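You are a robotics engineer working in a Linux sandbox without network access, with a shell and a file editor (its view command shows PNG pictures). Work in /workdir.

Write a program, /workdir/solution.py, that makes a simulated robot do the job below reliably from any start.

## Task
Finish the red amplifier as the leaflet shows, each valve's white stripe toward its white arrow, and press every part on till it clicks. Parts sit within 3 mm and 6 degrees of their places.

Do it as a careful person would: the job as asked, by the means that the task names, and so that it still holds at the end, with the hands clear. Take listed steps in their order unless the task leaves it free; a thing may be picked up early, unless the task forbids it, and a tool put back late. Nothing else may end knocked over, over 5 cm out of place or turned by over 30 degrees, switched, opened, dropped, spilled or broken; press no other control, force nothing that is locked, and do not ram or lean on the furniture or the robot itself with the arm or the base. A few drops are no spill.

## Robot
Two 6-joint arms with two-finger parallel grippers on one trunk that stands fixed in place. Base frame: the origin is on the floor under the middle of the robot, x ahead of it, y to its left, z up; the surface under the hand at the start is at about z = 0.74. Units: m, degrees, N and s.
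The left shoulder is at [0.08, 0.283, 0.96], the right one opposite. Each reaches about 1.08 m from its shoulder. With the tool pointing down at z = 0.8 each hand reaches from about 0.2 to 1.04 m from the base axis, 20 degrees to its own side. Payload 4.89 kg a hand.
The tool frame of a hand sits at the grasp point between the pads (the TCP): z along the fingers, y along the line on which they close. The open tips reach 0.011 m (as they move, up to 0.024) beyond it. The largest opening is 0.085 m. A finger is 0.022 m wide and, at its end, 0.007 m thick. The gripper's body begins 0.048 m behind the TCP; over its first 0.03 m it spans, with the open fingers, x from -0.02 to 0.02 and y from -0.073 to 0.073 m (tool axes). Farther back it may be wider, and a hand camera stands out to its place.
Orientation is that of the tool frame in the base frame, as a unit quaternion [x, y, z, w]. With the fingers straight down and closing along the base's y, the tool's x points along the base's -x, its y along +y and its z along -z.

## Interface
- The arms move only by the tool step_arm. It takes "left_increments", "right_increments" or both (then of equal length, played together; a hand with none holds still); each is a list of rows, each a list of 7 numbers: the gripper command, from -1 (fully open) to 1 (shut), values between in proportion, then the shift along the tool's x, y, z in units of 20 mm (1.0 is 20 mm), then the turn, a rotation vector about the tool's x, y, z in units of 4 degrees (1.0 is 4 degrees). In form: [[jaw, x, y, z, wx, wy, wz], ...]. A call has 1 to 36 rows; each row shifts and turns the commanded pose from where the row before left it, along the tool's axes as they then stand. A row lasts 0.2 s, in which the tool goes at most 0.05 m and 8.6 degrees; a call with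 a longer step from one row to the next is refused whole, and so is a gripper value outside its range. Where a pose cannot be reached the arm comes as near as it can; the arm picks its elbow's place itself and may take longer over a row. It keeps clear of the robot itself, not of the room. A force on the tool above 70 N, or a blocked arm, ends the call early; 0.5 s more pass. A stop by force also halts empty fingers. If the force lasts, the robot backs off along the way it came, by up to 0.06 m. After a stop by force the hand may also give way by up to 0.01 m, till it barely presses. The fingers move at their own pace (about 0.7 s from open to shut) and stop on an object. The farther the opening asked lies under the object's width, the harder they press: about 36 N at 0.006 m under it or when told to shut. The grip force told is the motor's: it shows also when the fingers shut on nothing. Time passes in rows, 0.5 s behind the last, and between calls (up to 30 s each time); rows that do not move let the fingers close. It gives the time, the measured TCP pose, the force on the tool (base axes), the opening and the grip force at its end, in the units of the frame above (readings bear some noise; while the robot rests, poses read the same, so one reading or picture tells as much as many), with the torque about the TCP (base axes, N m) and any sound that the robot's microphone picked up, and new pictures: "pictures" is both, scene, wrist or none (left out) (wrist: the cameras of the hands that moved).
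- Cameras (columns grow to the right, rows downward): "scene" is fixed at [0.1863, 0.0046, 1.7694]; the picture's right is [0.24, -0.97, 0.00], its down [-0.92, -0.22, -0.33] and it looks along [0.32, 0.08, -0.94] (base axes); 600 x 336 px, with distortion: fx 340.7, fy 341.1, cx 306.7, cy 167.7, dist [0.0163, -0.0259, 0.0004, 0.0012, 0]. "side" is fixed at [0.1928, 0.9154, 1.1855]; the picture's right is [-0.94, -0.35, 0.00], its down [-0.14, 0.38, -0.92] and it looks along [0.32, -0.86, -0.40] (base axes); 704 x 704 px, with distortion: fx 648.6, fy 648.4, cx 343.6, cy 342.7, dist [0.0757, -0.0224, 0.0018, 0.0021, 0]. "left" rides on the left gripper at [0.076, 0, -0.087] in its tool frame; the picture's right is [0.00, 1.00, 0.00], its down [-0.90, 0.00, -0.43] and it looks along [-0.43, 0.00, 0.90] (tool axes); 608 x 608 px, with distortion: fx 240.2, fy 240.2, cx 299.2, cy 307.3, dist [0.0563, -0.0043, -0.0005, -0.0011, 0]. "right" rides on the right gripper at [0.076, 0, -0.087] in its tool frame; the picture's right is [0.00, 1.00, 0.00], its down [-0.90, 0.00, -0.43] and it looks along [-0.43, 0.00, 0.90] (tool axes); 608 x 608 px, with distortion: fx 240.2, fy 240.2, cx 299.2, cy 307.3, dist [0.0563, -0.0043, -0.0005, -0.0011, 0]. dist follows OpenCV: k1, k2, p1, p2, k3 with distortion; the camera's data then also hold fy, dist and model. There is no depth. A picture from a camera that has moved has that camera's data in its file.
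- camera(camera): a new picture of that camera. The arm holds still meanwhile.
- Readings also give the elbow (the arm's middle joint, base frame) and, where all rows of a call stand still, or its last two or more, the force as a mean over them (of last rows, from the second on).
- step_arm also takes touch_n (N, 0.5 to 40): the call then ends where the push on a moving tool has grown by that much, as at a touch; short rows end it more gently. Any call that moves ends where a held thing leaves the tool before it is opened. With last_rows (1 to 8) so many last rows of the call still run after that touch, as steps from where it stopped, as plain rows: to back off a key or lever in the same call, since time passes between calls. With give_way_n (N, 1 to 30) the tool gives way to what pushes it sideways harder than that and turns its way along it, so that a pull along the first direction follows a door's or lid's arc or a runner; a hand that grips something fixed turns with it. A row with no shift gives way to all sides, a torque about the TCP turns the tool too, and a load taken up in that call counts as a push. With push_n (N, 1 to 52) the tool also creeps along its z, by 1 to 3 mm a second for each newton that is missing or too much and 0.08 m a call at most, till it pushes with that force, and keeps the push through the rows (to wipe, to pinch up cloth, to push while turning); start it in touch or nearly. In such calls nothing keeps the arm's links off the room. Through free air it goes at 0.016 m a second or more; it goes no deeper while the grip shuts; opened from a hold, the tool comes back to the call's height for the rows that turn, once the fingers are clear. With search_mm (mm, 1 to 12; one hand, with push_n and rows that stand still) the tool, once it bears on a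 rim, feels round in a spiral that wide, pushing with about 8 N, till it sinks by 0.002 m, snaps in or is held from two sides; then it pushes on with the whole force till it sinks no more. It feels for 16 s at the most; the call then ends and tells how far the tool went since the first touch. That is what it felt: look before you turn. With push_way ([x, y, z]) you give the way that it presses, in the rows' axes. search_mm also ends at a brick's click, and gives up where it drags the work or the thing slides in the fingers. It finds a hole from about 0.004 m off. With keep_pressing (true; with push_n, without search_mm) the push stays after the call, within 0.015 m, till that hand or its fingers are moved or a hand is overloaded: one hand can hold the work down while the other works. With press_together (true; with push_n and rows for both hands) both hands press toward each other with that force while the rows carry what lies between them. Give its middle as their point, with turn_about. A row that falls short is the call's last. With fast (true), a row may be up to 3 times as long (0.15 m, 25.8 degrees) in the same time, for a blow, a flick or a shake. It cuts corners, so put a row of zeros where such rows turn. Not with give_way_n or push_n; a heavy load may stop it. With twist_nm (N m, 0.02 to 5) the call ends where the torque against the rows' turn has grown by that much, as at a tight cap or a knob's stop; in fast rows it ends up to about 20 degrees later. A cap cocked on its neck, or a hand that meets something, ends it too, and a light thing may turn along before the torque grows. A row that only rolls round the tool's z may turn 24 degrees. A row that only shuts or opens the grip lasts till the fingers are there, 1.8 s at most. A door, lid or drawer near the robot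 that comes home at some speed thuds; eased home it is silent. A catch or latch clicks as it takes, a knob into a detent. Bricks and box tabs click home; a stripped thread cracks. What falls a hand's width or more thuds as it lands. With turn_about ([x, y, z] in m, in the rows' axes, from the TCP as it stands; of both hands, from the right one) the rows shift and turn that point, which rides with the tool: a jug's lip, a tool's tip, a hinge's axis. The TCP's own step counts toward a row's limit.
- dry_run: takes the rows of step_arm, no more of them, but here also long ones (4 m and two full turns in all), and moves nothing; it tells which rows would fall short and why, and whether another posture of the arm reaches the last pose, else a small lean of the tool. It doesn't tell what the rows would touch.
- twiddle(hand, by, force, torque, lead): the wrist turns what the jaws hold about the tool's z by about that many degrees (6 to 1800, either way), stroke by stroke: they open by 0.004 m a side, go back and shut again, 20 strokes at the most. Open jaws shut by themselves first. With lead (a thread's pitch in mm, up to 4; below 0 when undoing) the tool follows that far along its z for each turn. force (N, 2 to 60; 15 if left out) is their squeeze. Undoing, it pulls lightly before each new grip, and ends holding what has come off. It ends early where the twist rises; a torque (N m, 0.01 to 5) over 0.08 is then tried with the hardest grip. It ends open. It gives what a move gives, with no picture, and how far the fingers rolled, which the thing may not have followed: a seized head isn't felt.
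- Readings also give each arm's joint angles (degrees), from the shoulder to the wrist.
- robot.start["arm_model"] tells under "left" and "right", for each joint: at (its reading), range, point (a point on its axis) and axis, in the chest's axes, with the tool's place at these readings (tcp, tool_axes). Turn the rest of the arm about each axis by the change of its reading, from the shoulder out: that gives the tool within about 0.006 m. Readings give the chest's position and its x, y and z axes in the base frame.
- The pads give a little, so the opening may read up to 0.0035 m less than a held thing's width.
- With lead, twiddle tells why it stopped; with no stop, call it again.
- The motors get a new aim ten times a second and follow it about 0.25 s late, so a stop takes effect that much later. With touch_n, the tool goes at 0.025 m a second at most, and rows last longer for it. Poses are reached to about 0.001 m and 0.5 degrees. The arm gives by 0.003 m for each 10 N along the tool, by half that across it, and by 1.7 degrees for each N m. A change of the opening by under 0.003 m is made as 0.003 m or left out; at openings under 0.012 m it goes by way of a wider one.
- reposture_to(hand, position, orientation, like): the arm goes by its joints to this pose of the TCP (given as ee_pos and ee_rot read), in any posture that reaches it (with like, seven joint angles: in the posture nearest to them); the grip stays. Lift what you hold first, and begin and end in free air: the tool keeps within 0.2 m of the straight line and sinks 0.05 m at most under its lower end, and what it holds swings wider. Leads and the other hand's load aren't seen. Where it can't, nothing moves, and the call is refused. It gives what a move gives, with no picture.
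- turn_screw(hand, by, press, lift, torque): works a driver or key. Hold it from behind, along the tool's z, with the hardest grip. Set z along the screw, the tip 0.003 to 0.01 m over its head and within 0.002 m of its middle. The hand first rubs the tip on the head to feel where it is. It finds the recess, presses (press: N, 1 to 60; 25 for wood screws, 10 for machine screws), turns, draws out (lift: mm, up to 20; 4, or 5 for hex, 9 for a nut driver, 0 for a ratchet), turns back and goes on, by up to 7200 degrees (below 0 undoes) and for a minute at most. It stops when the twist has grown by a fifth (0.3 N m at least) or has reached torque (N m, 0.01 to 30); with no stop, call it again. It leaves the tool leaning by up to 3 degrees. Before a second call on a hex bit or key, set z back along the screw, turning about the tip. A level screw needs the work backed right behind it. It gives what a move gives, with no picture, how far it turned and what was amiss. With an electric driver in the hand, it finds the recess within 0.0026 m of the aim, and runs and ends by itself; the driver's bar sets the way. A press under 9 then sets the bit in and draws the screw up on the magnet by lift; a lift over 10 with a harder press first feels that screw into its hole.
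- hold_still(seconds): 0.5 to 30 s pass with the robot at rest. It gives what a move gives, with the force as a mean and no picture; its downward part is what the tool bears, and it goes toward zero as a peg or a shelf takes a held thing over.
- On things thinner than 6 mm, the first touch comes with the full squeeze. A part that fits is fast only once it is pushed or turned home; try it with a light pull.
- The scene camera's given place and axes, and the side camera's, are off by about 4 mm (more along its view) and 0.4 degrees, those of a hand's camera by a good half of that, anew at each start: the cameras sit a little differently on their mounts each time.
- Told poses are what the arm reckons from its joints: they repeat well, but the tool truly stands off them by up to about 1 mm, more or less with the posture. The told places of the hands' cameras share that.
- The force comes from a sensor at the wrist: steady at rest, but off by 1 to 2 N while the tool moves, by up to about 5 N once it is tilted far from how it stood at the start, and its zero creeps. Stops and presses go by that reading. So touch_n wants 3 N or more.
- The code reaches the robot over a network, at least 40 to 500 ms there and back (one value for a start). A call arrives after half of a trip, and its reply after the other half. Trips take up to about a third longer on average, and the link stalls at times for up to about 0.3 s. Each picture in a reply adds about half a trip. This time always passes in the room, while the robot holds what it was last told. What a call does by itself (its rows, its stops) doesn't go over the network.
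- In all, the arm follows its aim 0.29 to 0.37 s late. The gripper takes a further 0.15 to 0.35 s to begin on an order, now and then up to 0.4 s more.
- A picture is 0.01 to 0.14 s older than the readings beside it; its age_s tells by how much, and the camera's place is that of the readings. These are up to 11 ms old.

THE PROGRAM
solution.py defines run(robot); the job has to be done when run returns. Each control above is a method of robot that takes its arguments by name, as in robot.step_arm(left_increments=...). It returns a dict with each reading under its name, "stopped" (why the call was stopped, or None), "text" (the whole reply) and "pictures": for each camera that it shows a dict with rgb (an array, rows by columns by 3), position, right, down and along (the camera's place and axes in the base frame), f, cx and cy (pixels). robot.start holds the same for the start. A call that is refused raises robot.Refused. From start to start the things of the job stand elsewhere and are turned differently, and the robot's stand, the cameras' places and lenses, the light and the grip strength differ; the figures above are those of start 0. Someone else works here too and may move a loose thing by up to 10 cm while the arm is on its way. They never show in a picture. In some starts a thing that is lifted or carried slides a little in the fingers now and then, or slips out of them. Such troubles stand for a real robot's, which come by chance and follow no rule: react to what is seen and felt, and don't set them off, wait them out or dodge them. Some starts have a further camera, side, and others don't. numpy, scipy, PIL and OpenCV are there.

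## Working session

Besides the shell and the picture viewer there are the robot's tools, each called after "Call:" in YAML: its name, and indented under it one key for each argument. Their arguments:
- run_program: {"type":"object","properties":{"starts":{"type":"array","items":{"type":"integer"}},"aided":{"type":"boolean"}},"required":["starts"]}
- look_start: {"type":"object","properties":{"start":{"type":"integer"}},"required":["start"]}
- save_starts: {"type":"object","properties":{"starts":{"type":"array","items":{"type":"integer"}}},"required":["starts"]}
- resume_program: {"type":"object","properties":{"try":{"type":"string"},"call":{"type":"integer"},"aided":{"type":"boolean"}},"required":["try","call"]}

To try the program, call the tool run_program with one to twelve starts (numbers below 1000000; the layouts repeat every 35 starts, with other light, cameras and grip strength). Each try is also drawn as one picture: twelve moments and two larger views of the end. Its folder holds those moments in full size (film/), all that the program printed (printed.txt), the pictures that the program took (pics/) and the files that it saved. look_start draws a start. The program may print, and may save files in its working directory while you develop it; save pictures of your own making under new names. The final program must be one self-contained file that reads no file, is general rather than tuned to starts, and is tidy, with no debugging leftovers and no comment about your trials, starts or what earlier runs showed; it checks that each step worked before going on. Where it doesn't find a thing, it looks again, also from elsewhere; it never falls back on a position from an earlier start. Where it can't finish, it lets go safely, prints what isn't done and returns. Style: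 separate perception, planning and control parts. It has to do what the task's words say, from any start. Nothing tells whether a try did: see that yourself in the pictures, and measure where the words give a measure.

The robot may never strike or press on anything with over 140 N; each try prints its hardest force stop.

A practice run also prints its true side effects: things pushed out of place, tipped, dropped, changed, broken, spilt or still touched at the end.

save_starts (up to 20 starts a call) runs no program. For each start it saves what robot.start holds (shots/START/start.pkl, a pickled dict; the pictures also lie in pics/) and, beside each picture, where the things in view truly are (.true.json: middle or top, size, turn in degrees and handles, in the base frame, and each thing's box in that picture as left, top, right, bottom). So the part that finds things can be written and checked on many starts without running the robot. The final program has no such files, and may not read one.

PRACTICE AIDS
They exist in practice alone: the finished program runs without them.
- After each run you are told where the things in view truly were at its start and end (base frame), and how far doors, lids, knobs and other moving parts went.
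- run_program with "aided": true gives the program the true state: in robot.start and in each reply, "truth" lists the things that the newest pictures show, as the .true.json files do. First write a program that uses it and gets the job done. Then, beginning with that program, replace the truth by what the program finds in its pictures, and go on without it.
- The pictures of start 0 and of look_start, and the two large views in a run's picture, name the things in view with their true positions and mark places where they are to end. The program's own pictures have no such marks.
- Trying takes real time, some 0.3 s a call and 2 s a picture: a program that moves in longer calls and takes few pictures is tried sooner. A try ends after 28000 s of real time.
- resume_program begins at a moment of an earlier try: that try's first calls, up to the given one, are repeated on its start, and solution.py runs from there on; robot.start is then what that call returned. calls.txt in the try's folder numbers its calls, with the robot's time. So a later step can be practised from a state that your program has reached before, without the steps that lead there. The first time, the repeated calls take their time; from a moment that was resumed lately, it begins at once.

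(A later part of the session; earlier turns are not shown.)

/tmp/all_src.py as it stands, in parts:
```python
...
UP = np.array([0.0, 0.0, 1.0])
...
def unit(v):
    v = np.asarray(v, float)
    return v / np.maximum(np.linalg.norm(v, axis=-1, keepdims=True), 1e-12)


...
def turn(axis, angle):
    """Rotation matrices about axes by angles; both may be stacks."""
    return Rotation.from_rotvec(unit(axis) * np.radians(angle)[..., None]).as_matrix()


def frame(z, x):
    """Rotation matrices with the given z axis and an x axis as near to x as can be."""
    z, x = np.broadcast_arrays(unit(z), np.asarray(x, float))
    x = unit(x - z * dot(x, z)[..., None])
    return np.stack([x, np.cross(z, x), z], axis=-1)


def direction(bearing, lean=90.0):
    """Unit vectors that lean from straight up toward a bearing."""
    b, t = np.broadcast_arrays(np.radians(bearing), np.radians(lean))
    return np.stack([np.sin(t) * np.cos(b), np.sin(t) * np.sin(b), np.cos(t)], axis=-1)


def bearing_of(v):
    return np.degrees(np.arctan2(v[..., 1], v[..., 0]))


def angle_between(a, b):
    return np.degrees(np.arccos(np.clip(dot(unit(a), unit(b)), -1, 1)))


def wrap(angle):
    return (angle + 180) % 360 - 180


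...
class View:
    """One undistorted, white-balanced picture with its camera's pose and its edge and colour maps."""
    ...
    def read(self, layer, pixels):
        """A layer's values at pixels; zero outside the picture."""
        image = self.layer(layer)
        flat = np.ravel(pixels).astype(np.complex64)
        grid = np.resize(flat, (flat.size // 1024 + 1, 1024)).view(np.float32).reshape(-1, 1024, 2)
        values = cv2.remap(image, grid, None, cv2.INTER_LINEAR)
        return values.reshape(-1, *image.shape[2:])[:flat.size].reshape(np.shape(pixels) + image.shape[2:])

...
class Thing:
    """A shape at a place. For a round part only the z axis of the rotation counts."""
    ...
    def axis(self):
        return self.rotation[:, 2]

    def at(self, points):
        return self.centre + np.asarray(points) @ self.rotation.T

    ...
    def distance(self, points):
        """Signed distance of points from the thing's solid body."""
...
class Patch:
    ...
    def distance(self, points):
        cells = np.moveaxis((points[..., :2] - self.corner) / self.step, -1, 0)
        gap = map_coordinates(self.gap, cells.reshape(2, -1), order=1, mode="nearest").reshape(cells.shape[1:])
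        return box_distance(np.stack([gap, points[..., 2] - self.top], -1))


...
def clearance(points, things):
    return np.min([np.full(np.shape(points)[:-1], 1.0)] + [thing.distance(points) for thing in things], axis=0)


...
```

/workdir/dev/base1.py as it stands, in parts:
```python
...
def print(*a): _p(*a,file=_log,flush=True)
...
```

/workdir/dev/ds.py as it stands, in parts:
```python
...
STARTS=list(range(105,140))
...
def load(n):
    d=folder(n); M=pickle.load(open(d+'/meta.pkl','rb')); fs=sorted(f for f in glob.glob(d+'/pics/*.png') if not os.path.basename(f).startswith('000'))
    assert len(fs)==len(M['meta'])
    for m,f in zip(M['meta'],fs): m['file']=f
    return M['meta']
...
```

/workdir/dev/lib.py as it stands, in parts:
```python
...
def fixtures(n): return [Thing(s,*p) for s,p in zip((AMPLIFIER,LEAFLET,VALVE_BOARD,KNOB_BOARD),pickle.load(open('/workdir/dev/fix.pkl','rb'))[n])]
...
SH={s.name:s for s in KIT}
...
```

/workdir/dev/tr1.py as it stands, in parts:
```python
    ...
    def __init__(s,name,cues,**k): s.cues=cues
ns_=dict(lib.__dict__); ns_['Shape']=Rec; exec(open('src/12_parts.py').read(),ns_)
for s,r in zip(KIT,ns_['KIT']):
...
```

```bash
cd /workdir/dev; grep -c . tr0.log; grep -o '|' tr0.log | wc -l; grep -o NEAR tr0.log | wc -l; head -12 tr0.log | cut -c1-330
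cat > tr2.py <<'E'
# fit cue weights
import sys,pickle,re,numpy as np
from scipy.optimize import minimize
np.set_printoptions(precision=2,suppress=True,linewidth=200)
D=[(n,*r) for f in sys.argv[2:] for n,rs in pickle.load(open(f'feat{f}.pkl','rb')).items() for r in rs]
src=open('src/12_parts.py').read(); LAM=float(sys.argv[1])
pat=r'(\n        \((?:"[a-z ]+"|colour), )(-?\d\.\d\d), (-?\d\.\d\d)'
W=np.array([[float(m[2]),float(m[3])] for m in re.finditer(pat,src)])
W0=np.array([[float(m[2]),float(m[3])] for m in re.finditer(pat,open('parts0.py').read())])
o=0; new=W.copy()
for fam in('valve','shield','knob'):
    R=[d for d in D if d[1].endswith(fam)]
    X=np.vstack([r[3] for r in R]); y=np.concatenate([r[4] for r in R]); N=np.concatenate([[r[0]]*len(r[4]) for r in R]); grp=np.concatenate([[i]*len(r[4]) for i,r in enumerate(R)])
    z=np.concatenate([r[5] for r in R])
    k=y>=0; X,y,N,z=X[k],y[k],N[k],z[k]; G=X.shape[1]//2; w0=W0[o:o+G].T.ravel()
    K=14.0; TH=0.3
    def fit(m):
        sw=np.where(y[m]==1,1.0,0.5)*np.where((np.abs(z[m])>0.9)&(y[m]==1),1.5,1); s=2*y[m]-1
        def f(w):
            u=s*K*(X[m]@w-TH); d=w-w0; e=d[:G]-d[G:]; lam=np.ones(2*G); lam[[G-1,2*G-1]]=0.1
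            g=-(sw*s*K/(1+np.exp(u)))@X[m]+2*LAM*lam*d+LAM*np.r_[e,-e]
            return sw@np.logaddexp(0,-u)+LAM*(lam*d)@d+LAM/2*e@e,g
        return minimize(f,w0,jac=True,method='L-BFGS-B').x
    cv=np.zeros(len(y))
    for i in range(5): cv[N%5==i]=X[N%5==i]@fit(N%5!=i)
    w=fit(N>0); old=X@W[o:o+G].T.ravel()
    for nm,s in(('old',old),('cv',cv),('fit',X@w)):
        print(fam,nm,'pos',(y==1).sum(),np.percentile(s[y==1],[0,1,5,50]),'neg',(y==0).sum(),np.percentile(s[y==0],[50,95,99,100]),'overlap %.3f'%min(((s[y==1]<t).mean()+(s[y==0]>t).mean()) for t in np.arange(0,1,.01)))
    new[o:o+G]=w.reshape(2,G).T; o+=G
it=iter(new)
def sub(m):
    a,b=next(it); return '%s%.2f, %.2f'%(m[1],round(a,2)+0.0,round(b,2)+0.0)
open('parts_new.py','w').write(re.sub(pat,sub,src))
E
cp src/12_parts.py parts0.py; for l in 100 20; do python tr2.py $l 0; done; grep -E '^        \(' parts_new.py | cut -c1-110
```

```text
35
41
5
105  [0.39/0.34] | tone knob z0.1 true 0.58 cand 0.58 [0.58/0.46]
106  [0.38/0.00] [0.67/0.00]
108  | tall valve z0.1 true 0.21 cand 0.00 [0.21/0.29] | tone knob z1.0 true 0.64 cand 0.64 [0.64/0.65]
107  | tall valve z1.0 true 0.26 cand 0.00 [0.26/0.37] [0.64/0.43]
109  [0.28/0.00] [0.41/0.40]
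110  | tall valve z1.0 true 0.33 cand 0.33 | tall valve z0.0 true 0.29 cand 0.29 [0.29/0.37] [0.59/0.55]
111  [0.32/0.29] [0.72/0.47]
112  | tall valve z0.0 true 0.43 cand 0.43 [0.42/0.34] [0.70/0.43]
113  [0.33/0.26] [0.64/0.61]
114  [0.39/0.34] [0.49/0.62]
115  | short valve z1.0 true 0.33 cand 0.35 | tall valve z-0.0 true 0.36 cand 0.36 [0.33/0.35] [0.77/0.56]
116  | short valve z1.0 true 0.28 cand 0.31 | tall shield z1.0 true 0.30 cand 0.30 [0.28/0.35] [0.68/0.41]
valve old pos 504 [0.2  0.24 0.28 0.44] neg 3255 [0.28 0.42 0.47 0.54] overlap 0.380
valve cv pos 504 [0.01 0.21 0.27 0.49] neg 3255 [-0.01  0.21  0.3   0.45] overlap 0.049
valve fit pos 504 [0.02 0.23 0.28 0.5 ] neg 3255 [-0.02  0.21  0.3   0.43] overlap 0.041
shield old pos 625 [0.3  0.34 0.4  0.48] neg 3278 [0.3  0.42 0.46 0.48] overlap 0.188
shield cv pos 625 [0.15 0.19 0.27 0.48] neg 3278 [0.03 0.23 0.3  0.51] overlap 0.061
shield fit pos 625 [0.16 0.2  0.28 0.5 ] neg 3278 [0.02 0.23 0.29 0.53] overlap 0.056
knob old pos 566 [0.41 0.54 0.59 0.69] neg 1040 [0.44 0.6  0.65 0.68] overlap 0.126
knob cv pos 566 [0.07 0.28 0.35 0.51] neg 1040 [0.09 0.31 0.38 0.49] overlap 0.067
knob fit pos 566 [0.08 0.29 0.36 0.52] neg 1040 [0.09 0.31 0.37 0.51] overlap 0.056
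valve old pos 504 [0.2  0.24 0.28 0.44] neg 3255 [0.28 0.42 0.47 0.54] overlap 0.380
valve cv pos 504 [0.02 0.22 0.28 0.59] neg 3255 [-0.11  0.18  0.29  0.48] overlap 0.042
valve fit pos 504 [0.04 0.25 0.32 0.61] neg 3255 [-0.12  0.17  0.27  0.48] overlap 0.028
shield old pos 625 [0.3  0.34 0.4  0.48] neg 3278 [0.3  0.42 0.46 0.48] overlap 0.188
shield cv pos 625 [0.12 0.19 0.28 0.58] neg 3278 [-0.05  0.2   0.29  0.6 ] overlap 0.048
shield fit pos 625 [0.13 0.21 0.3  0.6 ] neg 3278 [-0.06  0.2   0.28  0.62] overlap 0.039
knob old pos 566 [0.41 0.54 0.59 0.69] neg 1040 [0.44 0.6  0.65 0.68] overlap 0.126
knob cv pos 566 [-0.02  0.28  0.37  0.59] neg 1040 [0.03 0.27 0.36 0.53] overlap 0.042
knob fit pos 566 [0.01 0.3  0.39 0.6 ] neg 1040 [0.02 0.26 0.35 0.55] overlap 0.034
        ("edge", 0.20, 0.28, flanks(10.5, 8 - h, h - 8, 8)),
        ("edge", 0.63, 0.18, flanks(10.3, h - 7.5, h - 3, 2, 2.5) + flanks(7.8, h - 3, h, 2, 5.5)),
        ("edge", 0.33, 0.34, near_arcs(10, [h - 7.5], 6)),
        ("edge", 0.11, 0.61, far_arc(10.3, h - 7.5, 6)),
        ("edge", 0.12, 0.13, flanks(6.3, 19 - h, h - 16, 4)),
        ("edge", 0.24, 0.09, flanks(5.8, 1 - h, 17 - h, 3)),
        ("edge", 0.08, -0.04, flanks(2, 1 - h, 17 - h, 3)),
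        ("edge", 0.48, 0.27, near_arcs(10, [7 - h], 6)),
        ("edge", 0.14, 0.03, near_arcs(6, [-h], 4)),
        ("edge", 0.53, 0.22, near_arcs(9.3, [19 - h], 4)),
        ("edge", -0.09, -0.01, near_arcs(9, plate, 2)),
        ("edge", 0.00, -0.02, flanks(10.5, h + 3, h + 16, 2) + flanks(6, h + 5, h + 16, 2)),
        ("edge", -0.13, -0.11, flanks(10.5, -h - 16, -h - 3, 2) + flanks(6, -h - 16, -h - 3, 2)),
        ("bright line", 0.24, 0.02, near_arcs(9.3, [18 - h], 6)),
        ("bright line", 0.09, 0.12, near_arcs(9.3, [h - 15], 6)),
        ("bright line", 0.33, 0.10, flanks(5.5, 1 - h, 17 - h, 3) + flanks(2, 1 - h, 17 - h, 3)),
        ("dark line", -0.05, -0.03, line((0, 0, h), (0, 0, h + 3.5), 2)),
        ("dark line", -0.03, -0.02, flanks(3.5, 1 - h, 17 - h, 3)),
        ("dark", 0.08, -0.06, spots([3], (-4, 0, 4), plate)),
        ("dark", 0.11, 0.09, spots([2], (-5, 0, 5), (h - 6, h - 3))),
        ("dark", -0.25, -0.02, spots([0], (-3, 3), (4 - h, 9 - h, 14 - h))),
        ("dark", 0.06, 0.00, spots([0], (-17, 17), plate)),
        ("dark", -0.26, -0.07, spots([0], (-4, 4), (h + 10, -h - 7))),
        ("busy", 0.30, 0.24, spots([0], (-4, 4), (4 - h, 12 - h))),
        ("busy", 0.15, 0.13, spots([0], (-4, 4), (h - 12, h - 4))),
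        ("busy", 0.22, 0.13, spots([0], (-4, 4), plate)),
        ("busy", -0.19, -0.06, spots([0], (-20, 20), plate) + spots([0], (-4, 4), (h + 13, -h - 10))),
        ("tinted", -0.21, 0.01, spots([0], (-3, 3), plate)),
        ("tinted", 0.01, -0.04, spots([0], (-3, 3), (h - 7, h - 3))),
        ("seen", -0.41, -0.25, spots([0], [0], [0])),
        ("edge", 0.29, 0.27, flanks(16, -h, h, 10)),
        ("edge", 0.47, 0.29, near_arcs(16, [h], 8)),
        ("edge", 0.05, 0.15, far_arc(16, h, 8)),
        ("edge", 0.38, 0.27, near_arcs(16, [-h], 8)),
        ("edge", -0.10, 0.03, far_arc(16, -h, 8)),
        ("edge", 0.26, 0.27, arc((0, 0, h), 5.5, 6, facing=1)),
        ("edge", -0.37, -0.10, near_arcs(16, plain, 3)),
        ("edge", 0.35, 0.09, line((15, -5, 14 - h), (15, -5, h - 11), 3) + line((15, 5, 14 - h), (15, 5, h - 1
        ("edge", -0.57, -0.28, flanks(16, h + 3, h + 16, 2) + flanks(16, -h - 16, -h - 3, 2)),
        ("dark line", 0.57, 0.23, near_arcs(16, [12.5 - h], 6)),
        ("dark line", 0.55, 0.26, near_arcs(16, (h - 6.2, h - 9.3), 6)),
        ("dark line", -0.72, -0.24, near_arcs(16, (5 - h, 8 - h), 4)),
        ("dark line", -0.35, -0.10, near_arcs(16, [h - 14], 6)),
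        ("bright line", -0.04, -0.05, near_arcs(16, [h - 7.7], 6)),
        ("pale", 0.00, 0.00, spots([15], (-6, 0, 6), np.linspace(4 - h, h - 3, 4))),
        ("tinted", -0.19, -0.04, spots([15], (-6, 0, 6), np.linspace(4 - h, h - 3, 4))),
        ("dark", 0.09, 0.17, spots((-2, 2), [0], [h], 1)),
        ("dark", 0.07, 0.20, spots((-7, 7), (-7, 7), [-h], -1)),
        ("dark", -0.31, -0.19, spots((-7, 7), (-7, 7), [h], 1)),
        ("busy", 0.21, 0.09, spots([15], (-5, 5), (h - 8, 12 - h))),
        ("busy", 0.05, 0.03, spots([0], (-25, 25), plain)),
        ("seen", -0.38, -0.24, spots([0], [0], [0])),
        ("edge", 0.61, 0.55, flanks(radius, -9, 9, 5)),
        ("edge", 0.58, 0.50, near_arcs(radius, [9], 10)),
        ("edge", 0.57, 0.77, far_arc(radius, 9, 10)),
        ("edge", 0.54, 0.49, near_arcs(radius, [-9], 10)),
        ("edge", 0.18, 0.19, far_arc(radius, -9, 10)),
        ("edge", 0.00, 0.07, arc((0, 0, -9), 4, 8, facing=-1)),
        ("edge", -0.23, -0.23, arc((0, 0, 9), 4, 8, facing=1)),
        (colour, 0.21, 0.04, spots(inner, inner, [7])),
        (colour, -0.09, -0.14, spots([0.8 * radius], inner, (-4, 4))),
        ("tinted", -0.30, -0.25, spots(inner, inner, [7])),
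        ("busy", -0.24, -0.41, spots((-3, 3), (-3, 3), [9], 1)),
        ("busy", -0.08, -0.01, spots((-3, 3), (-3, 3), [-9], -1)),
        ("seen", -0.47, -0.56, spots([0], [0], [0])),
```

```bash
cd /workdir/dev; python tr2.py 50 0 >/dev/null; cp parts_new.py src/12_parts.py; cat > env.sh <<'E'
export OMP_NUM_THREADS=1 OPENBLAS_NUM_THREADS=1 MALLOC_TRIM_THRESHOLD_=2000000000 MALLOC_MMAP_THRESHOLD_=1000000000
E
. ./env.sh; nohup python tr1.py 1 > tr1.log 2>&1 &
cd /workdir/dev; cat > t16.py <<'E'
from lib import *
TR=pickle.load(open('true.pkl','rb'))
for n in STARTS:
    a,l,vb,kb=fixtures(n); T=[Thing(SH[p['name']],p['centre'],p['R']) for p in TR[n]]; o=[]
    for t in T[:8]:
        h=t.shape.length/2; sk=t.at(np.array([[*(t.shape.radius*direction(b))[:2],z] for b in range(0,360,20) for z in np.linspace(-h,h,9)]))
        g={k:x.distance(sk).min() for k,x in zip(['A','L','V','K']+[u.shape.name[0]+u.shape.name.split()[1][0] for u in T],[a,l,vb,kb]+T) if x is not t}
        near=''.join('%s%d'%(k,max(0,v*1000)) for k,v in g.items() if v<0.012 and not(k in'VK' and t.centre[2]-t.shape.radius>0.749 and abs(t.axis[2])<0.1 or k in 'VK' and t.axis[2]>0.98))
        if near: o.append('%s%s(%d):%s'%(t.shape.name[0],t.shape.name.split()[1][0],angle_between(t.axis,UP),near))
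    print(n,'amp %.2f %.2f %4d'%(*a.centre[:2],bearing_of(a.rotation[:,0])),'L%3d'%(l.distance(a.at([[-.064,.007,.1],[.064,.007,.1],[.064,-.05,.1],[-.064,-.05,.1]])).min()*1000),*o)
E
python t16.py
```

```text
105 amp 0.41 -0.00   76 L141 tv(91):V6 ss(89):L0 tk(86):K9
106 amp 0.36 -0.03   -3 L189 sv(84):V1 tv(88):V2 tv(91):V0ts4 ss(113):V0 ts(89):tv3
107 amp 0.40 -0.03   26 L193 sv(88):V0 tv(91):V3 tv(0):ts0 ts(89):tv0
108 amp 0.58 -0.02 -173 L167 sv(93):V0ss0 tv(91):V4 ss(103):V0sv0 ts(73):A7V0
109 amp 0.49 -0.13 -163 L253 tv(92):V3 tv(91):V0 ss(89):ts2 ts(90):sv0 ts(90):ss4 vk(24):K1
110 amp 0.48 -0.04 -121 L212 sv(90):V8 tv(89):V9 ts(90):V10 vk(27):K0
111 amp 0.37 -0.10  -35 L183 sv(0):ss10 tv(90):V0 tv(90):V3 ss(89):sv10
112 amp 0.54 -0.06   87 L109 sv(89):V0tv9 tv(89):V3 tv(87):V0sv9 ts(90):ss3 ts(90):V0 tk(37):K0
113 amp 0.39 -0.00   91 L216 sv(85):tv0 tv(91):sv0 ts(90):ss1
114 amp 0.40 -0.06    8 L172 sv(96):V0 tv(90):V0 tv(93):V0 ts(90):ss7 vk(37):K1
115 amp 0.43 -0.07  103 L166
116 amp 0.39 -0.08 -107 L144 tv(88):A9V0
117 amp 0.46 0.04  169 L195 ts(88):V10 vk(27):K1
118 amp 0.71 -0.13 -145 L170
119 amp 0.58 -0.02   17 L106 sv(93):V0 tv(89):V0
120 amp 0.63 -0.04 -104 L140 sv(90):V2ss6 tv(89):V9 tv(91):V4 ss(89):sv6 ts(89):ss9 ts(90):V1
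121 amp 0.45 0.01  178 L193 sv(87):V9 tv(90):V7ts11 ts(90):V9 tk(38):K0
122 amp 0.50 -0.08 -128 L217 sv(94):V0 tv(89):V0 vk(33):K0
123 amp 0.38 -0.07 -174 L245 sv(93):V0 tv(91):V1 tv(89):V0ts4 ts(73):V0ss10 ts(89):tv4 vk(26):K0 tk(39):K1
124 amp 0.44 0.01  -48 L243 tv(90):V10sv1 tv(91):V3 ss(89):ts10 ts(76):V1 ts(107):V0ss10 vk(23):K0 tk(91):K10
125 amp 0.50 0.07 -103 L241 sv(1):ts0 tv(89):V0 ss(70):V0 ts(90):sv1 vk(29):K0
126 amp 0.50 -0.03    8 L188 sv(89):V0 tv(89):V1 tv(92):V3 ss(73):V0 tk(90):K10
127 amp 0.37 -0.14 -178 L256 sv(90):V0 tv(90):V3 ts(90):sv11 ts(88):A0
128 amp 0.47 -0.12  140 L147 sv(87):V6 tv(91):V0tv8 tv(0):tv8 ss(90):ts1 ts(89):ss3 tk(36):K0
129 amp 0.50 -0.05  158 L129 sv(91):V0 tv(90):V8
130 amp 0.45 -0.14 -149 L218 sv(90):A6V11 tv(88):V7 ss(88):L2
131 amp 0.46 -0.01  -97 L183 tv(92):V1ts7 tv(3):ts8 ts(104):V0 ts(104):V0tv7 vk(24):K0
132 amp 0.44 0.03  -87 L240 sv(91):V0 tv(90):V5
133 amp 0.46 -0.05 -172 L110 ts(104):V0 vk(38):K0
134 amp 0.48 -0.04  -89 L151 sv(93):V0 ts(105):V0 vk(33):K0
135 amp 0.48 -0.03    5 L213 sv(87):V8 tv(90):V0 ss(89):V0
136 amp 0.45 0.03  167 L191 sv(85):V8 tv(89):V2 tv(89):V0 ts(89):V1
137 amp 0.52 -0.03  176 L127 sv(88):V0 tv(89):V0sv6 tv(91):V4ss9 ss(90):A1tv9 ts(88):V3 vk(36):K0
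138 amp 0.55 0.08  -17 L127 sv(87):V0 tv(89):tv0 tv(1):tv0 ts(102):A2V0ts0 ts(90):A6V3ts0 vk(37):K0 tk(37):K0
139 amp 0.40 -0.07  -85 L216 sv(84):V0 tv(89):V4 tv(89):V5
```

```bash
cd /workdir/dev; cat e7.py | cut -c1-220 | head -60; cat tr1.log | cut -c1-250
```

```text
def run(robot):
    b=B(robot)
    b.move('left',[0.45,0.35,1.05],DOWN)
    P=np.array([0.45,-0.1,0.95])
    b.move('right',P,frame([0,0,-1],[0,-1,0]))
    b.move('left',*cam_pose(P+[0,0,0.03],[0,-1,-0.1],0.26,[0,0,1]))
    for w in (0.085,0.04,0.02):
        b.grip('right',w); b.pic('left',f'g{w}')
    b.move('right',P,DOWN); b.pic('left','side')
    b.move('right',P-[0,0,0.06],DOWN); b.pic('left','side2')
105  [0.22/0.24] | NEAR tall valve z0.0 -> tall valve 0.75 (0.49) d25 a63 [0.31/0.00]
106  | short shield z-0.4 true 0.38 cand 0.00 [0.33/0.13] [0.48/0.41]
108  | short valve z-0.1 true 0.35 cand 0.36 | tall valve z0.1 true 0.07 cand 0.00 [0.07/0.47] [0.46/0.17]
107  | tall shield z0.0 true 0.28 cand 0.23 [0.28/0.36] | NEAR short shield z0.0 -> tall shield 0.46 (0.37) d26 a15 [0.51/0.00] | NEAR tone knob z-0.0 -> tone knob 0.19 (0.00) d2 a93
```

```bash
cd /workdir/dev; mkdir -p next; cat > next/05_pose.py <<'E'
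class Placed:
    """What has a centre and a rotation. Both may be stacks."""

    @property
    def axis(self):
        return self.rotation[..., 2]

    def at(self, points):
        """Points given in its own frame, in the base frame."""
        points = np.asarray(points, float)
        return (self.centre if points.ndim == 1 else self.centre[..., None, :]) + points @ self.rotation.mT

    def local(self, points):
        return (points - self.centre) @ self.rotation

    def shifted(self, shift):
        return replace(self, centre=self.centre + shift)

    def ahead(self, distance):
        return self.shifted(self.axis * distance)

    def rolled(self, angle):
        return replace(self, rotation=self.rotation @ turn(UP, angle))

    def inverse(self):
        return Pose(-np.einsum("...ji,...j->...i", self.rotation, self.centre), self.rotation.mT)

    def __matmul__(self, inner):
        return replace(inner, centre=self.centre + np.einsum("...ij,...j->...i", self.rotation, inner.centre),
                       rotation=self.rotation @ inner.rotation)


@dataclass(eq=False)
class Pose(Placed):
    centre: np.ndarray
    rotation: np.ndarray

    def __getitem__(self, index):
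        return Pose(self.centre[index], self.rotation[index])


E
cat > next/30_body.py <<'E'
# ---------------------------------------------------------------------------------------------
# Planning
# ---------------------------------------------------------------------------------------------

CAMERA = np.array([0.0757, 0.0, -0.087])    # in the tool frame
FULLY_OPEN = 0.085
DOWN = frame(-UP, [-1, 0, 0])


def wrist_of(hand, centre, axis):
    """The wrist's centre seen from the arm's base, the arm's heading, and the axes of joints 2 and 5."""
    wrist = centre - 0.242 * axis - [0.06, 0.42 * SIDE[hand], 0.96]
    radius = np.maximum(np.hypot(wrist[..., 0], wrist[..., 1]), 0.134)
    heading = bearing_of(wrist) + SIDE[hand] * np.degrees(np.arcsin(0.134 / radius))
    hinge = direction(heading + 90)
    return wrist, heading, hinge, unit(np.cross(axis, hinge))


def posture(hand, pose):
    """For tool poses: the elbow's bend, the wrist's bend, the tool's roll, and points along the forearm."""
    wrist, heading, hinge, knuckle = wrist_of(hand, pose.centre, pose.axis)
    end = wrist - 0.1 * knuckle
    out, up = dot(end, direction(heading)), end[..., 2]
    bend = np.arccos(np.clip((out ** 2 + up ** 2 - 0.425 ** 2 - 0.392 ** 2) / (2 * 0.425 * 0.392), -1, 1))
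    lean = np.arctan2(out, up) - np.arctan2(0.392 * np.sin(bend), 0.425 + 0.392 * np.cos(bend))
    elbow = 0.425 * direction(heading, np.degrees(lean))
    x = pose.rotation[..., 0]
    roll = SIDE[hand] * np.arctan2(dot(np.cross(knuckle, x), pose.axis), -dot(knuckle, x))
    inner = direction(heading) * out[..., None] + UP * up[..., None]
    links = np.stack([wrist, end, inner, 0.75 * inner + 0.25 * elbow, (inner + elbow) / 2], -2)
    return (np.degrees(bend), angle_between(-SIDE[hand] * pose.axis, hinge), np.degrees(roll),
            links + [0.06, 0.42 * SIDE[hand], 0.96])


def reach_margin(hand, pose):
    """By how many degrees the arm stays within the useful range of its joints."""
    elbow, wrist, roll, _ = posture(hand, pose)
    return np.min([elbow - 12, 152 - elbow, wrist - 20, 160 - wrist, 173 - np.abs(roll)], axis=0)


def glide(hand, start, goal, step=0.045, sweep=8.0):
    """Poses along a straight line from start to goal, on which the last joint turns evenly."""
    first, last = posture(hand, start)[2], posture(hand, goal)[2]
    for count in range(int(np.linalg.norm(goal.centre - start.centre) / step) + 1, 200):
        t = np.linspace(0, 1, count + 1)
        centres = start.centre + t[:, None] * (goal.centre - start.centre)
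        axes = unit(start.axis + t[:, None] * (goal.axis - start.axis))
        rotations = frame(axes, -wrist_of(hand, centres, axes)[3]) @ turn(UP, -SIDE[hand] * (first + t * (last - first)))
        if np.degrees(Rotation.from_matrix(rotations[:-1].mT @ rotations[1:]).magnitude().max()) < sweep:
            break
    return Pose(centres[1:], rotations[1:])


def tip_reach(opening):
    """How far the fingertips stand beyond the TCP."""
    return np.sqrt(0.0575 ** 2 - (opening / 2 - 0.0057) ** 2) - 0.033


@lru_cache
def finger_balls(opening):
    """The fingers' ends as small balls (x, y, z, radius) in the tool frame."""
    balls = [(x, y, -z, 1) for x in (-10, -5, 0, 5, 10) for y in (1, 6) for z in (1, 6)]
    balls += [(x, 3.5, -z, 3.5) for x in (-7.5, 0, 7.5) for z in (12, 19, 26, 33)]
    balls += [(x, 10, -z, 4) for x in (-3, 3) for z in (11, 18, 25, 32)]
    balls += [(x, y, -44, 8) for x in (-7, 7) for y in (10, 25)]
    balls = np.array(balls) * MM + [0, opening / 2, tip_reach(opening), 0]
    return np.vstack([balls, balls * [1, -1, 1, 1]])


BODY_BALLS = MM * np.array(
    [(x, y, z, 11) for x in (-9, 9) for y, z in product((-64, -43, -21, 0, 21, 43, 64), (-59, -76))]
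    + [(0, y, -40, 17) for y in (-52, 52)] + [(0, 0, z, 42) for z in (-105, -135, -165, -195)]
    + [(x, y, -100, 21) for x in (55, 82) for y in (-8, 8)])


def gripper_balls(opening):
    return np.vstack([finger_balls(round(opening, 4)), BODY_BALLS])


def part_balls(part):
    """Balls that fill a round part."""
    radius = min(part.shape.radius, part.shape.length / 2)
    points = part.at(np.linspace(-1, 1, 5)[:, None] * UP * (part.shape.length / 2 - 0.7 * radius))
    return np.column_stack([points, np.full(5, part.shape.radius)])


class Balls:
    """Balls as an obstacle."""

    def __init__(self, pose, balls):
        self.centres, self.radii = pose.at(balls[:, :3]), balls[:, 3]

    def distance(self, points):
        return np.min([np.linalg.norm(points - c, axis=-1) - r for c, r in zip(self.centres, self.radii)], axis=0)


def room(poses, balls, things):
    """The least gap between balls that ride on the poses and the things or the table."""
    points = poses.at(balls[:, :3])
    return np.min(np.minimum(clearance(points, things), points[..., 2] - TABLE) - balls[:, 3], axis=-1)


def arm_room(hand, poses, things):
    """The least gap between the wrist and forearm and the things or the table."""
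    links = posture(hand, poses)[3]
    return np.min(np.minimum(clearance(links, things), links[..., 2] - TABLE), axis=-1) - 0.07


def plan_routes(hand, start, goal, balls, things):
    """Ways from start to goal that keep clear, as lists of waypoints: the straight one, then ever higher ones."""
    need = min(0.015, 0.7 * room(start, balls, things), 0.7 * room(goal, balls, things)) - MM
    routes = [[goal]]
    for height in (0.9, 0.97, 1.04, 1.11):
        above = [pose.shifted(UP * max(height - pose.centre[2], 0)) for pose in (start, goal)]
        middle = (above[0].centre + above[1].centre) / 2
        routes += [[*above, goal], [above[0], Pose(np.array([0.45, *middle[1:]]), goal.rotation), above[1], goal]]
    for route in routes:
        legs = [glide(hand, a, b, 0.015) for a, b in zip([start] + route, route)]
        if all(room(leg, balls, things).min() > need and arm_room(hand, leg, things).min() > 0 for leg in legs):
            yield route


E
cat > next/50_arm.py <<'E'
# ---------------------------------------------------------------------------------------------
# Control
# ---------------------------------------------------------------------------------------------

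class Setback(Exception):
    """A step did not work out; it may be tried again."""


class Arm:
    """One arm with its gripper and camera. Every move starts from the pose that was last measured."""

    def __init__(self, robot, hand):
        self.robot, self.hand, self.reply = robot, hand, robot.start
        self.opening = FULLY_OPEN if self.read("grasp_force") < 5 else 0.0
        self.mount = np.zeros(6)
        self.held = None    # the part in the fingers, placed in the tool frame
        self.clicks = 0

    def read(self, name):
        return np.array(self.reply[f"{self.hand}_{name}"], float)

    @property
    def pose(self):
        return Pose(self.read("ee_pos"), Rotation.from_quat(self.read("ee_rot")).as_matrix())

    @property
    def width(self):
        return float(np.clip(self.read("gripper_width"), 0, FULLY_OPEN))

    @property
    def push(self):
        """The force with which the tool presses along its z."""
        return -dot(self.read("ft_force"), self.pose.axis)

    @property
    def balls(self):
        return np.vstack([gripper_balls(self.width), *([part_balls(self.held)] if self.held else [])])

    def rows(self, poses):
        jaw, rows = 1 - 2 * self.opening / FULLY_OPEN, []
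        for before, after in zip([self.pose, *poses], poses):
            step = before.inverse() @ after
            rows.append([jaw, *step.centre / 0.02, *Rotation.from_matrix(step.rotation).as_rotvec(degrees=True) / 4])
        return np.array(rows).tolist()

    def play(self, poses, **options):
        """Go through poses; tell whether the robot stopped early."""
        rows = self.rows(list(poses))
        for first in range(0, len(rows), 36):
            self.reply = self.robot.step_arm(**{f"{self.hand}_increments": rows[first:first + 36]}, **options)
            self.clicks += any(sound in str(self.reply.get("heard")) for sound in ("snap", "click"))
            if self.reply["stopped"]:
                return True
        return False

    def can_follow(self, waypoints):
        poses = [pose for a, b in zip([self.pose, *waypoints], waypoints) for pose in glide(self.hand, a, b, 0.12, 30)]
        try:
            answer = self.robot.dry_run(**{f"{self.hand}_increments": self.rows(poses)})
        except self.robot.Refused:
            return False
        return "fall short" not in answer["text"]

    def move(self, *waypoints, step=0.045):
        """Go through free air."""
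        stopped = self.play([pose for a, b in zip([self.pose, *waypoints], waypoints) for pose in glide(self.hand, a, b, step)])
        if stopped or np.linalg.norm(self.pose.centre - waypoints[-1].centre) > 0.012:
            raise Setback(f"the {self.hand} arm did not get through: {self.reply['stopped']}")

    def settle(self, goal):
        """Go to a pose nearby and take out what error is left."""
        for _ in range(3):
            error = self.pose.inverse() @ goal
            if np.linalg.norm(error.centre) < 0.25 * MM and Rotation.from_matrix(error.rotation).magnitude() < 0.004:
                return
            self.move(goal, step=0.02)

    def feel(self, goal, force=4.0, step=0.004):
        """Go toward a pose; tell whether the tool touched something on the way."""
        return self.play(glide(self.hand, self.pose, goal, step), touch_n=force)

    def grip(self, opening):
        self.opening = float(np.clip(opening, 0, FULLY_OPEN))
        self.play([self.pose])

    def look(self, rows=CLEAR_ROWS):
        return View(self.robot.camera(camera=self.hand)["pictures"][self.hand], self.mount, rows)


E
cat tr1.log | cut -c1-250
```

```text
105  [0.22/0.24] | NEAR tall valve z0.0 -> tall valve 0.75 (0.49) d25 a63 [0.31/0.00]
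106  | short shield z-0.4 true 0.38 cand 0.00 [0.33/0.13] [0.48/0.41]
108  | short valve z-0.1 true 0.35 cand 0.36 | tall valve z0.1 true 0.07 cand 0.00 [0.07/0.47] [0.46/0.17]
107  | tall shield z0.0 true 0.28 cand 0.23 [0.28/0.36] | NEAR short shield z0.0 -> tall shield 0.46 (0.37) d26 a15 [0.51/0.00] | NEAR tone knob z-0.0 -> tone knob 0.19 (0.00) d2 a93
110  | tall valve z1.0 true 0.41 cand 0.41 | tall valve z0.0 true 0.30 cand 0.30 [0.30/0.57] [0.49/0.43]
109  [0.25/0.29] | volume knob z0.9 true 0.06 cand 0.06 [0.06/0.17]
111  [0.47/0.17] [0.63/0.23]
112  [0.36/0.38] [0.49/0.07]
```

```bash
cd /workdir/dev; mv next/* src/; python - <<'E'
s=open('src/22_match.py').read()
a=s.index('@dataclass(eq=False)\nclass Thing'); b=s.index('    def distance(self, points):')
s=s[:a]+'''@dataclass(eq=False)
class Thing(Placed):
    """A shape at a place. For a round part only the z axis of the rotation counts."""
    shape: Shape
    centre: np.ndarray
    rotation: np.ndarray
    score: float = 0.0

'''+s[b:]
open('src/22_match.py','w').write(s)
E
cat > x_log.py <<'E'


_log=open('log.txt','w'); _p=print
def print(*a): _p(*a,file=_log,flush=True)
np.set_printoptions(precision=4, suppress=True, linewidth=200)
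import pickle
E
cat > x1.py <<'E'
def run(robot):
    A={h:Arm(robot,h) for h in HANDS}; T={}
    def upd(tr):
        seen={}
        for t in tr or []: seen.setdefault(t['name'],[]).append(t)
        T.update(seen)
    upd(robot.start['truth'])
    def truth(): upd(robot.camera(camera='scene')['truth'])
    def park(a): a.move(Pose(np.r_[a.pose.centre[:2],1.05],a.pose.rotation),Pose(np.array([0.42,0.48*SIDE[a.hand],1.08]),DOWN))
    for a in A.values(): park(a)
    truth()
    def trial(a,name,L,r,xy,seat,depth,offs,dirn):
        t=[t for t in T[name] if t['tilt']<3]
        if not t: print('no upright',name); return
        t=t[0]; top=t['foot_top_z'][1]; am=T['headphone amplifier'][0]; amp=Pose(np.r_[am['centre'][:2],TABLE],turn(UP,am['yaw']))
        R=DOWN
        if 'valve' in name and 'shield' not in name:
            pass
        a.grip(2*r+0.016); g=Pose(np.r_[t['centre'][:2],top-depth+tip_reach(2*r)],R)
        a.move(Pose(np.r_[a.pose.centre[:2],1.0],a.pose.rotation),Pose(np.r_[g.centre[:2],1.0],R),g.ahead(-0.04)); a.settle(g); a.grip(0); print(name,t,'width',a.width)
        dz=g.centre[2]-t['centre'][2]
        place=amp.at([xy[0]*MM,xy[1]*MM,0]); place[2]=seat+dz
        if 'valve' in name and 'shield' not in name:
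            R=turn(UP,wrap(am['yaw']-t['yaw']+STRIPE))@R
        goal=Pose(place,R)
        a.move(g.shifted(UP*0.13),goal.shifted(UP*0.13),goal.shifted(UP*0.03 if 'shield' not in name else UP*0.06))
        for o in offs:
            p=goal.shifted(direction(dirn)*o*MM); a.settle(p.shifted(UP*(0.02 if 'shield' not in name else 0.06))); f0=a.read('ft_force')
            a.feel(p.ahead(0.002),4); z1=(a.pose.centre-goal.centre)*1000; c=a.clicks
            a.feel(a.pose.ahead(0.025),27,0.002); z2=(a.pose.centre-goal.centre)*1000
            print('  off',o,'touch',z1.round(1),'pushed',z2.round(1),'F',(a.read('ft_force')-f0).round(1),a.reply.get('heard'),a.reply['stopped'] and a.reply['stopped'][:40],a.width)
            if a.clicks>c: break
            a.play([a.pose.ahead(-0.02)])
        a.grip(2*r+0.016); a.move(a.pose.shifted(UP*0.08)); truth(); print('   ->',T[name],T['headphone amplifier'][0]['centre'],place)
    STRIPE=0
    L,Rr=A['left'],A['right']
    trial(L,'short valve',.049,.0105,(0,7),0.8005,0.02,(5,4,3,2,1.5,1,0),45)
    trial(L,'tall valve',.071,.0105,(64,7),0.8115,0.025,(5,4,3,2,1.5,1,0),200)
    trial(L,'tall valve shield',.072,.016,(64,7),0.819,0.025,(5,4,3,2,1.5,1,0),120)
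    trial(L,'short valve shield',.05,.016,(0,7),0.808,0.02,(5,4,3,2,1.5,1,0),120)
    park(L)
    trial(Rr,'volume knob',.018,.017,(-64,-51),0.794,0.012,(5,4,3,2,1.5,1,0),10)
    trial(Rr,'tone knob',.018,.012,(0,-51),0.794,0.012,(5,4,3,2,1.5,1,0),100)
    trial(Rr,'jack adapter',.054,.0063,(64,-51),0.782,0.016,(5,4,3,2,1.5,1,0),250)
E
cat > mk.sh <<'E'
cd /workdir/dev; cat src/*.py "$@" > ../solution.py; python -c "import ast;ast.parse(open('/workdir/solution.py').read())"
E
sh mk.sh x_log.py x1.py
```

```text
(no output)
```

Call:
run_program:
  starts: [11,27]
  aided: true

```text
start 11: the program crashed; ended at 234 s after 144 calls; force stops 0; side effects: none; picture: runs/018_start11/film.png
truly, at the start (base frame, m): headphone amplifier middle [0.386, -0.083, 0.784], turned -107.0 degrees; short valve middle [0.409, 0.182, 0.771], turned -90.0 degrees; tall valve middle [0.339, 0.182, 0.782], turned -90.0 degrees; tall valve middle [0.295, 0.071, 0.75], turned -151.0 degrees; short valve shield middle [0.39, 0.108, 0.77], turned 61.0 degrees; tall valve shield middle [0.477, 0.191, 0.77], turned -32.0 degrees; tall valve shield middle [0.479, 0.115, 0.79], turned -90.0 degrees; volume knob middle [0.303, -0.356, 0.759], turned -125.0 degrees; tone knob middle [0.322, -0.267, 0.759], turned 100.0 degrees; jack adapter middle [0.432, -0.3, 0.779], turned -91.0 degrees; amplifier leaflet middle [0.63, 0.021, 0.873], turned -90.0 degrees; knob board middle [0.362, -0.299, 0.761], turned -91.0 degrees; valve board middle [0.409, 0.147, 0.747], turned -90.0 degrees
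truly, at the end (base frame, m): headphone amplifier middle [0.386, -0.083, 0.784], turned -107.0 degrees; short valve middle [0.393, -0.085, 0.801], turned -106.0 degrees; tall valve middle [0.408, -0.134, 0.794], turned -17.0 degrees; tall valve middle [0.295, 0.071, 0.75], turned -151.0 degrees; short valve shield middle [0.381, 0.114, 0.77], turned 144.0 degrees; tall valve shield middle [0.471, 0.175, 0.77], turned -111.0 degrees; tall valve shield middle [0.374, -0.146, 0.82], turned -83.0 degrees; volume knob middle [0.303, -0.356, 0.759], turned -125.0 degrees; tone knob middle [0.322, -0.267, 0.759], turned 100.0 degrees; jack adapter middle [0.432, -0.3, 0.779], turned -91.0 degrees; knob board middle [0.362, -0.299, 0.761], turned -91.0 degrees; recorder foot joint middle [0.33, 0.43, 0.762], turned -90.0 degrees; recorder head joint middle [0.33, 0.547, 0.763], turned -90.0 degrees; recorder case middle [0.485, 0.51, 0.749], turned -90.0 degrees; recorder middle joint middle [0.267, 0.505, 0.76], turned -90.0 degrees; recorder rest middle [0.3, 0.505, 0.746], turned -90.0 degrees
Traceback (most recent call last):
  File "solution.py", line 1008, in run
    trial(Rr,'volume knob',.018,.017,(-64,-51),0.794,0.012,(5,4,3,2,1.5,1,0),10)
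    ~~~~~^^^^^^^^^^^^^^^^^^^^^^^^^^^^^^^^^^^^^^^^^^^^^^^^^^^^^^^^^^^^^^^^^^^^^^^
  File "solution.py", line 986, in trial
    a.move(Pose(np.r_[a.pose.centre[:2],1.0],a.pose.rotation),Pose(np.r_[g.centre[:2],1.0],R),g.ahead(-0.04)); a.settle(g); a.grip(0); print(name,t,'width',a.width)
                                                                                                               ~~~~~~~~^^^
  File "solution.py", line 947, in settle
    self.move(goal, step=0.02)
    ~~~~~~~~~^^^^^^^^^^^^^^^^^
  File "solution.py", line 939, in move
    raise Setback(f"the {self.hand} arm did not get through: {self.reply['stopped']}")
<run_path>.Setback: the right arm did not get through: None

start 27: the program ran to its end; ended at 217 s after 129 calls; force stops 0; side effects: none; picture: runs/018_start27/film.png
truly, at the start (base frame, m): headphone amplifier middle [0.439, 0.034, 0.784], turned -88.0 degrees; short valve middle [0.484, 0.342, 0.75], turned -26.0 degrees; tall valve middle [0.351, 0.191, 0.75], turned 89.0 degrees; tall valve middle [0.628, 0.296, 0.75], turned -95.0 degrees; short valve shield middle [0.505, 0.223, 0.779], turned -90.0 degrees; tall valve shield middle [0.346, 0.242, 0.756], turned 178.0 degrees; tall valve shield middle [0.586, 0.196, 0.77], turned 109.0 degrees; volume knob middle [0.538, -0.213, 0.759], turned 60.0 degrees; tone knob middle [0.418, -0.279, 0.759], turned -7.0 degrees; jack adapter middle [0.55, -0.264, 0.779], turned -108.0 degrees; amplifier leaflet middle [0.765, -0.108, 0.873], turned -97.0 degrees; knob board middle [0.483, -0.241, 0.761], turned -108.0 degrees; valve board middle [0.505, 0.255, 0.747], turned -90.0 degrees; recorder foot joint middle [0.43, 0.53, 0.762], turned -90.0 degrees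; recorder case middle [0.585, 0.61, 0.749], turned -90.0 degrees
truly, at the end (base frame, m): headphone amplifier middle [0.438, 0.032, 0.784], turned -87.0 degrees; short valve middle [0.484, 0.342, 0.75], turned -26.0 degrees; tall valve middle [0.351, 0.191, 0.75], turned 89.0 degrees; tall valve middle [0.628, 0.296, 0.75], turned -95.0 degrees; short valve shield middle [0.407, 0.069, 0.799], turned 86.0 degrees; tall valve shield middle [0.346, 0.242, 0.756], turned 178.0 degrees; tall valve shield middle [0.586, 0.196, 0.77], turned 109.0 degrees; volume knob middle [0.538, -0.213, 0.759], turned 62.0 degrees; tone knob middle [0.412, -0.292, 0.752], turned -20.0 degrees; jack adapter middle [0.39, -0.035, 0.782], turned -87.0 degrees; knob board middle [0.487, -0.234, 0.761], turned -108.0 degrees; recorder foot joint middle [0.43, 0.53, 0.762], turned -90.0 degrees; valve board middle [0.505, 0.255, 0.747], turned -90.0 degrees; recorder middle joint middle [0.367, 0.605, 0.76], turned -90.0 degrees; recorder head joint middle [0.43, 0.647, 0.763], turned -90.0 degrees; recorder rest middle [0.4, 0.605, 0.746], turned -90.0 degrees
```

```bash
cd /workdir; cut -c1-260 runs/018_start11/log.txt runs/018_start27/log.txt; tail -5 runs/018_start11/calls.txt | cut -c1-250
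```

```text
short valve {'name': 'short valve', 'centre': [0.409, 0.182, 0.771], 'size': [0.021, 0.021, 0.049], 'yaw': -90.0, 'tilt': 0, 'foot_top_z': [0.747, 0.796]} width 0.0206
  off 5 touch [ 3.8  3.4 11.5] pushed [3.9 3.  8.5] F [0.3 0.3 0. ] None stopped in row 10 (left hand): the force 0.0206
  off 4 touch [3.6 2.5 8.6] pushed [3.4 2.  7.9] F [-0.6  0.   0.5] None stopped in row 8 (left hand): the force  0.0213
  off 3 touch [2.5 2.1 7.9] pushed [2.5 1.5 6.2] F [-0.1  0.2 -0.3] None stopped in row 8 (left hand): the force  0.0213
  off 2 touch [1.1 1.7 4.7] pushed [ 0.4  0.5 -5.4] F [-1.1 -2.9 -1.4] snap stopped in row 12 (left hand): the force 0.0206
   -> [{'name': 'short valve', 'centre': [0.393, -0.085, 0.801], 'size': [0.021, 0.021, 0.049], 'yaw': -106.0, 'tilt': 0, 'foot_top_z': [0.776, 0.825]}] [0.386, -0.083, 0.784] [ 0.3927 -0.085   0.8298]
tall valve {'name': 'tall valve', 'centre': [0.339, 0.182, 0.782], 'size': [0.021, 0.021, 0.071], 'yaw': -90.0, 'tilt': 0, 'foot_top_z': [0.747, 0.818]} width 0.0206
  off 5 touch [-4.3 -1.8 12.1] pushed [-3.4 -1.5 11.7] F [ 0.7 -0.1  1.5] None stopped in row 9 (left hand): the force  0.0206
  off 4 touch [-3.5 -1.5 14.5] pushed [-2.9 -2.  11.2] F [1.5 0.6 1.1] None stopped in row 10 (left hand): the force 0.0206
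  off 3 touch [-2.2 -1.5 11.2] pushed [-1.7 -1.1 10.7] F [ 1.5 -0.3  1. ] None stopped in row 8 (left hand): the force  0.0206
  off 2 touch [-1.5 -1.5 10.6] pushed [ 0.1 -1.5  9.7] F [ 1.9 -0.8  0.3] None stopped in row 9 (left hand): the force  0.0206
  off 1.5 touch [-0.6 -0.5 12.7] pushed [ 1.3 -1.   9. ] F [ 2.5 -1.   1.2] None stopped in row 10 (left hand): the force 0.0206
  off 1 touch [-0.4 -0.   9.3] pushed [ 2.8 -1.5  7.8] F [2.2 0.  0.4] None stopped in row 9 (left hand): the force  0.0206
  off 0 touch [ 0.5 -0.2 14.5] pushed [ 3.9 -1.1 12.8] F [-0.3  0.2  0.7] None stopped in row 9 (left hand): the force  0.0206
   -> [{'name': 'tall valve', 'centre': [0.408, -0.134, 0.794], 'size': [0.021, 0.021, 0.071], 'yaw': -17.0, 'tilt': 90, 'foot_top_z': [0.782, 0.805]}, {'name': 'tall valve', 'centre': [0.295, 0.071, 0.75], 'size': [0.021, 0.021, 0.071], 'yaw': -151.0, 'tilt':
tall valve shield {'name': 'tall valve shield', 'centre': [0.479, 0.115, 0.79], 'size': [0.032, 0.032, 0.072], 'yaw': -90.0, 'tilt': 0, 'foot_top_z': [0.754, 0.826]} width 0.0325
  off 5 touch [-2.7  4.1 12.4] pushed [-2.6  4.3 -4.2] F [ 0.1  6.  19. ] None None 0.0325
  off 4 touch [-2.1  3.9 -2.3] pushed [ -1.4   4.1 -17.9] F [-0.1  6.1 19.6] None None 0.0325
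  off 3 touch [-1.8  2.  -2.3] pushed [ -2.2   2.1 -18.6] F [-3.4  5.5 18.8] None None 0.0325
  off 2 touch [-2.8  1.7 -2.5] pushed [ -2.7   1.1 -19. ] F [-2.8  5.  20.6] None None 0.0325
  off 1.5 touch [ 0.7  1.7 -1.8] pushed [  0.    1.1 -27.4] F [ 0.2 -1.2  0.9] None None 0.0325
  off 1 touch [-0.4  0.5 -1.2] pushed [ -0.3   0.5 -25.5] F [ 1.  -0.6 -0.1] None None 0.0325
  off 0 touch [-0.1  0.2 -2.3] pushed [ -0.1   0.2 -27.2] F [0.1 0.7 1.3] None None 0.0325
   -> [{'name': 'tall valve shield', 'centre': [0.471, 0.175, 0.77], 'size': [0.032, 0.032, 0.072], 'yaw': -111.0, 'tilt': 90, 'foot_top_z': [0.748, 0.792]}, {'name': 'tall valve shield', 'centre': [0.374, -0.146, 0.82], 'size': [0.032, 0.032, 0.072], 'yaw': -
no upright short valve shield
no upright short valve
no upright tall valve
no upright tall valve shield
short valve shield {'name': 'short valve shield', 'centre': [0.505, 0.223, 0.779], 'size': [0.032, 0.032, 0.05], 'yaw': -90.0, 'tilt': 0, 'foot_top_z': [0.754, 0.804]} width 0.0325
  off 5 touch [-2.6  4.  12.2] pushed [-1.3  4.3 -3.6] F [-2.1  4.7 23.1] None None 0.0325
  off 4 touch [-2.   4.  -1.4] pushed [ -0.5   3.8 -16. ] F [-2.3  5.5 22.5] None None 0.0325
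  off 3 touch [-1.5  2.6 -1.8] pushed [ -1.    2.5 -17.4] F [-5.4  4.8 22. ] None None 0.0325
  off 2 touch [-1.   1.1 -2.6] pushed [ -1.1   0.6 -23. ] F [-2.1  1.2 11.3] None None 0.0325
  off 1.5 touch [-0.6  1.7 -2.6] pushed [ -0.4   0.7 -23.8] F [-1.4 -1.9  9.1] None None 0.032
  off 1 touch [-0.6  0.6 -2.5] pushed [ -0.6   0.5 -23.8] F [-1.   0.9  7.9] None None 0.032
  off 0 touch [ 0.2 -0.1 -2.9] pushed [  0.4   0.6 -24.4] F [0.4 2.4 7.3] None None 0.032
   -> [{'name': 'short valve shield', 'centre': [0.409, 0.076, 0.799], 'size': [0.032, 0.032, 0.05], 'yaw': 85.0, 'tilt': 90, 'foot_top_z': [0.776, 0.822]}] [0.439, 0.034, 0.784] [0.446  0.0342 0.8366]
volume knob {'name': 'volume knob', 'centre': [0.538, -0.213, 0.759], 'size': [0.034, 0.034, 0.018], 'yaw': 60.0, 'tilt': 0, 'foot_top_z': [0.75, 0.768]} width 0.0712
  off 5 touch [ 4.3  2.  13.8] pushed [ 4.6  2.2 13.6] F [-0.3  0.   0.3] None stopped in row 9 (right hand): the force 0.0
  off 4 touch [ 3.7  1.4 14.5] pushed [ 4.   1.9 14.1] F [-0.1  0.   2.3] None stopped in row 9 (right hand): the force 0.0
  off 3 touch [ 3.2  0.6 14.5] pushed [ 3.5  1.1 14.3] F [-0.2  0.6  2.5] None stopped in row 8 (right hand): the force 0.0
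  off 2 touch [ 2.3  1.1 14.4] pushed [ 2.4  1.4 14.1] F [ 1.1 -1.3  1.7] None stopped in row 9 (right hand): the force 0.0
  off 1.5 touch [ 1.9  0.6 14.6] pushed [ 2.2  1.1 14.2] F [-1.5  1.9  2.7] None stopped in row 9 (right hand): the force 0.0
  off 1 touch [ 1.   0.1 15. ] pushed [ 1.4  1.1 14.2] F [-0.5  0.6  2.2] None stopped in row 9 (right hand): the force 0.0
  off 0 touch [-0.4  0.6 14.7] pushed [ 0.1  1.1 14.2] F [-1.2 -0.1  2.3] None stopped in row 9 (right hand): the force 0.0
   -> [{'name': 'volume knob', 'centre': [0.538, -0.213, 0.759], 'size': [0.034, 0.034, 0.018], 'yaw': 62.0, 'tilt': 0, 'foot_top_z': [0.75, 0.768]}] [0.439, 0.034, 0.784] [0.3858 0.0962 0.8144]
no upright tone knob
jack adapter {'name': 'jack adapter', 'centre': [0.553, -0.255, 0.779], 'size': [0.013, 0.013, 0.054], 'yaw': -106.0, 'tilt': 0, 'foot_top_z': [0.752, 0.806]} width 0.0127
  off 5 touch [-1.6 -2.7 18.9] pushed [-1.1 -1.4  0.9] F [-1.2 -7.4  6.1] None None 0.0127
  off 4 touch [-0.6 -3.8 18.6] pushed [-1.2 -3.7 -1.6] F [ 1.1  1.8 11.6] snap None 0.0127
   -> [{'name': 'jack adapter', 'centre': [0.39, -0.035, 0.782], 'size': [0.013, 0.013, 0.054], 'yaw': -87.0, 'tilt': 1, 'foot_top_z': [0.755, 0.809]}] [0.438, 0.032, 0.784] [ 0.3903 -0.0317  0.8175]
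140 224.0 s camera
141 228.3 s step_arm
142 229.8 s step_arm
143 232.8 s step_arm
144 233.8 s step_arm
```

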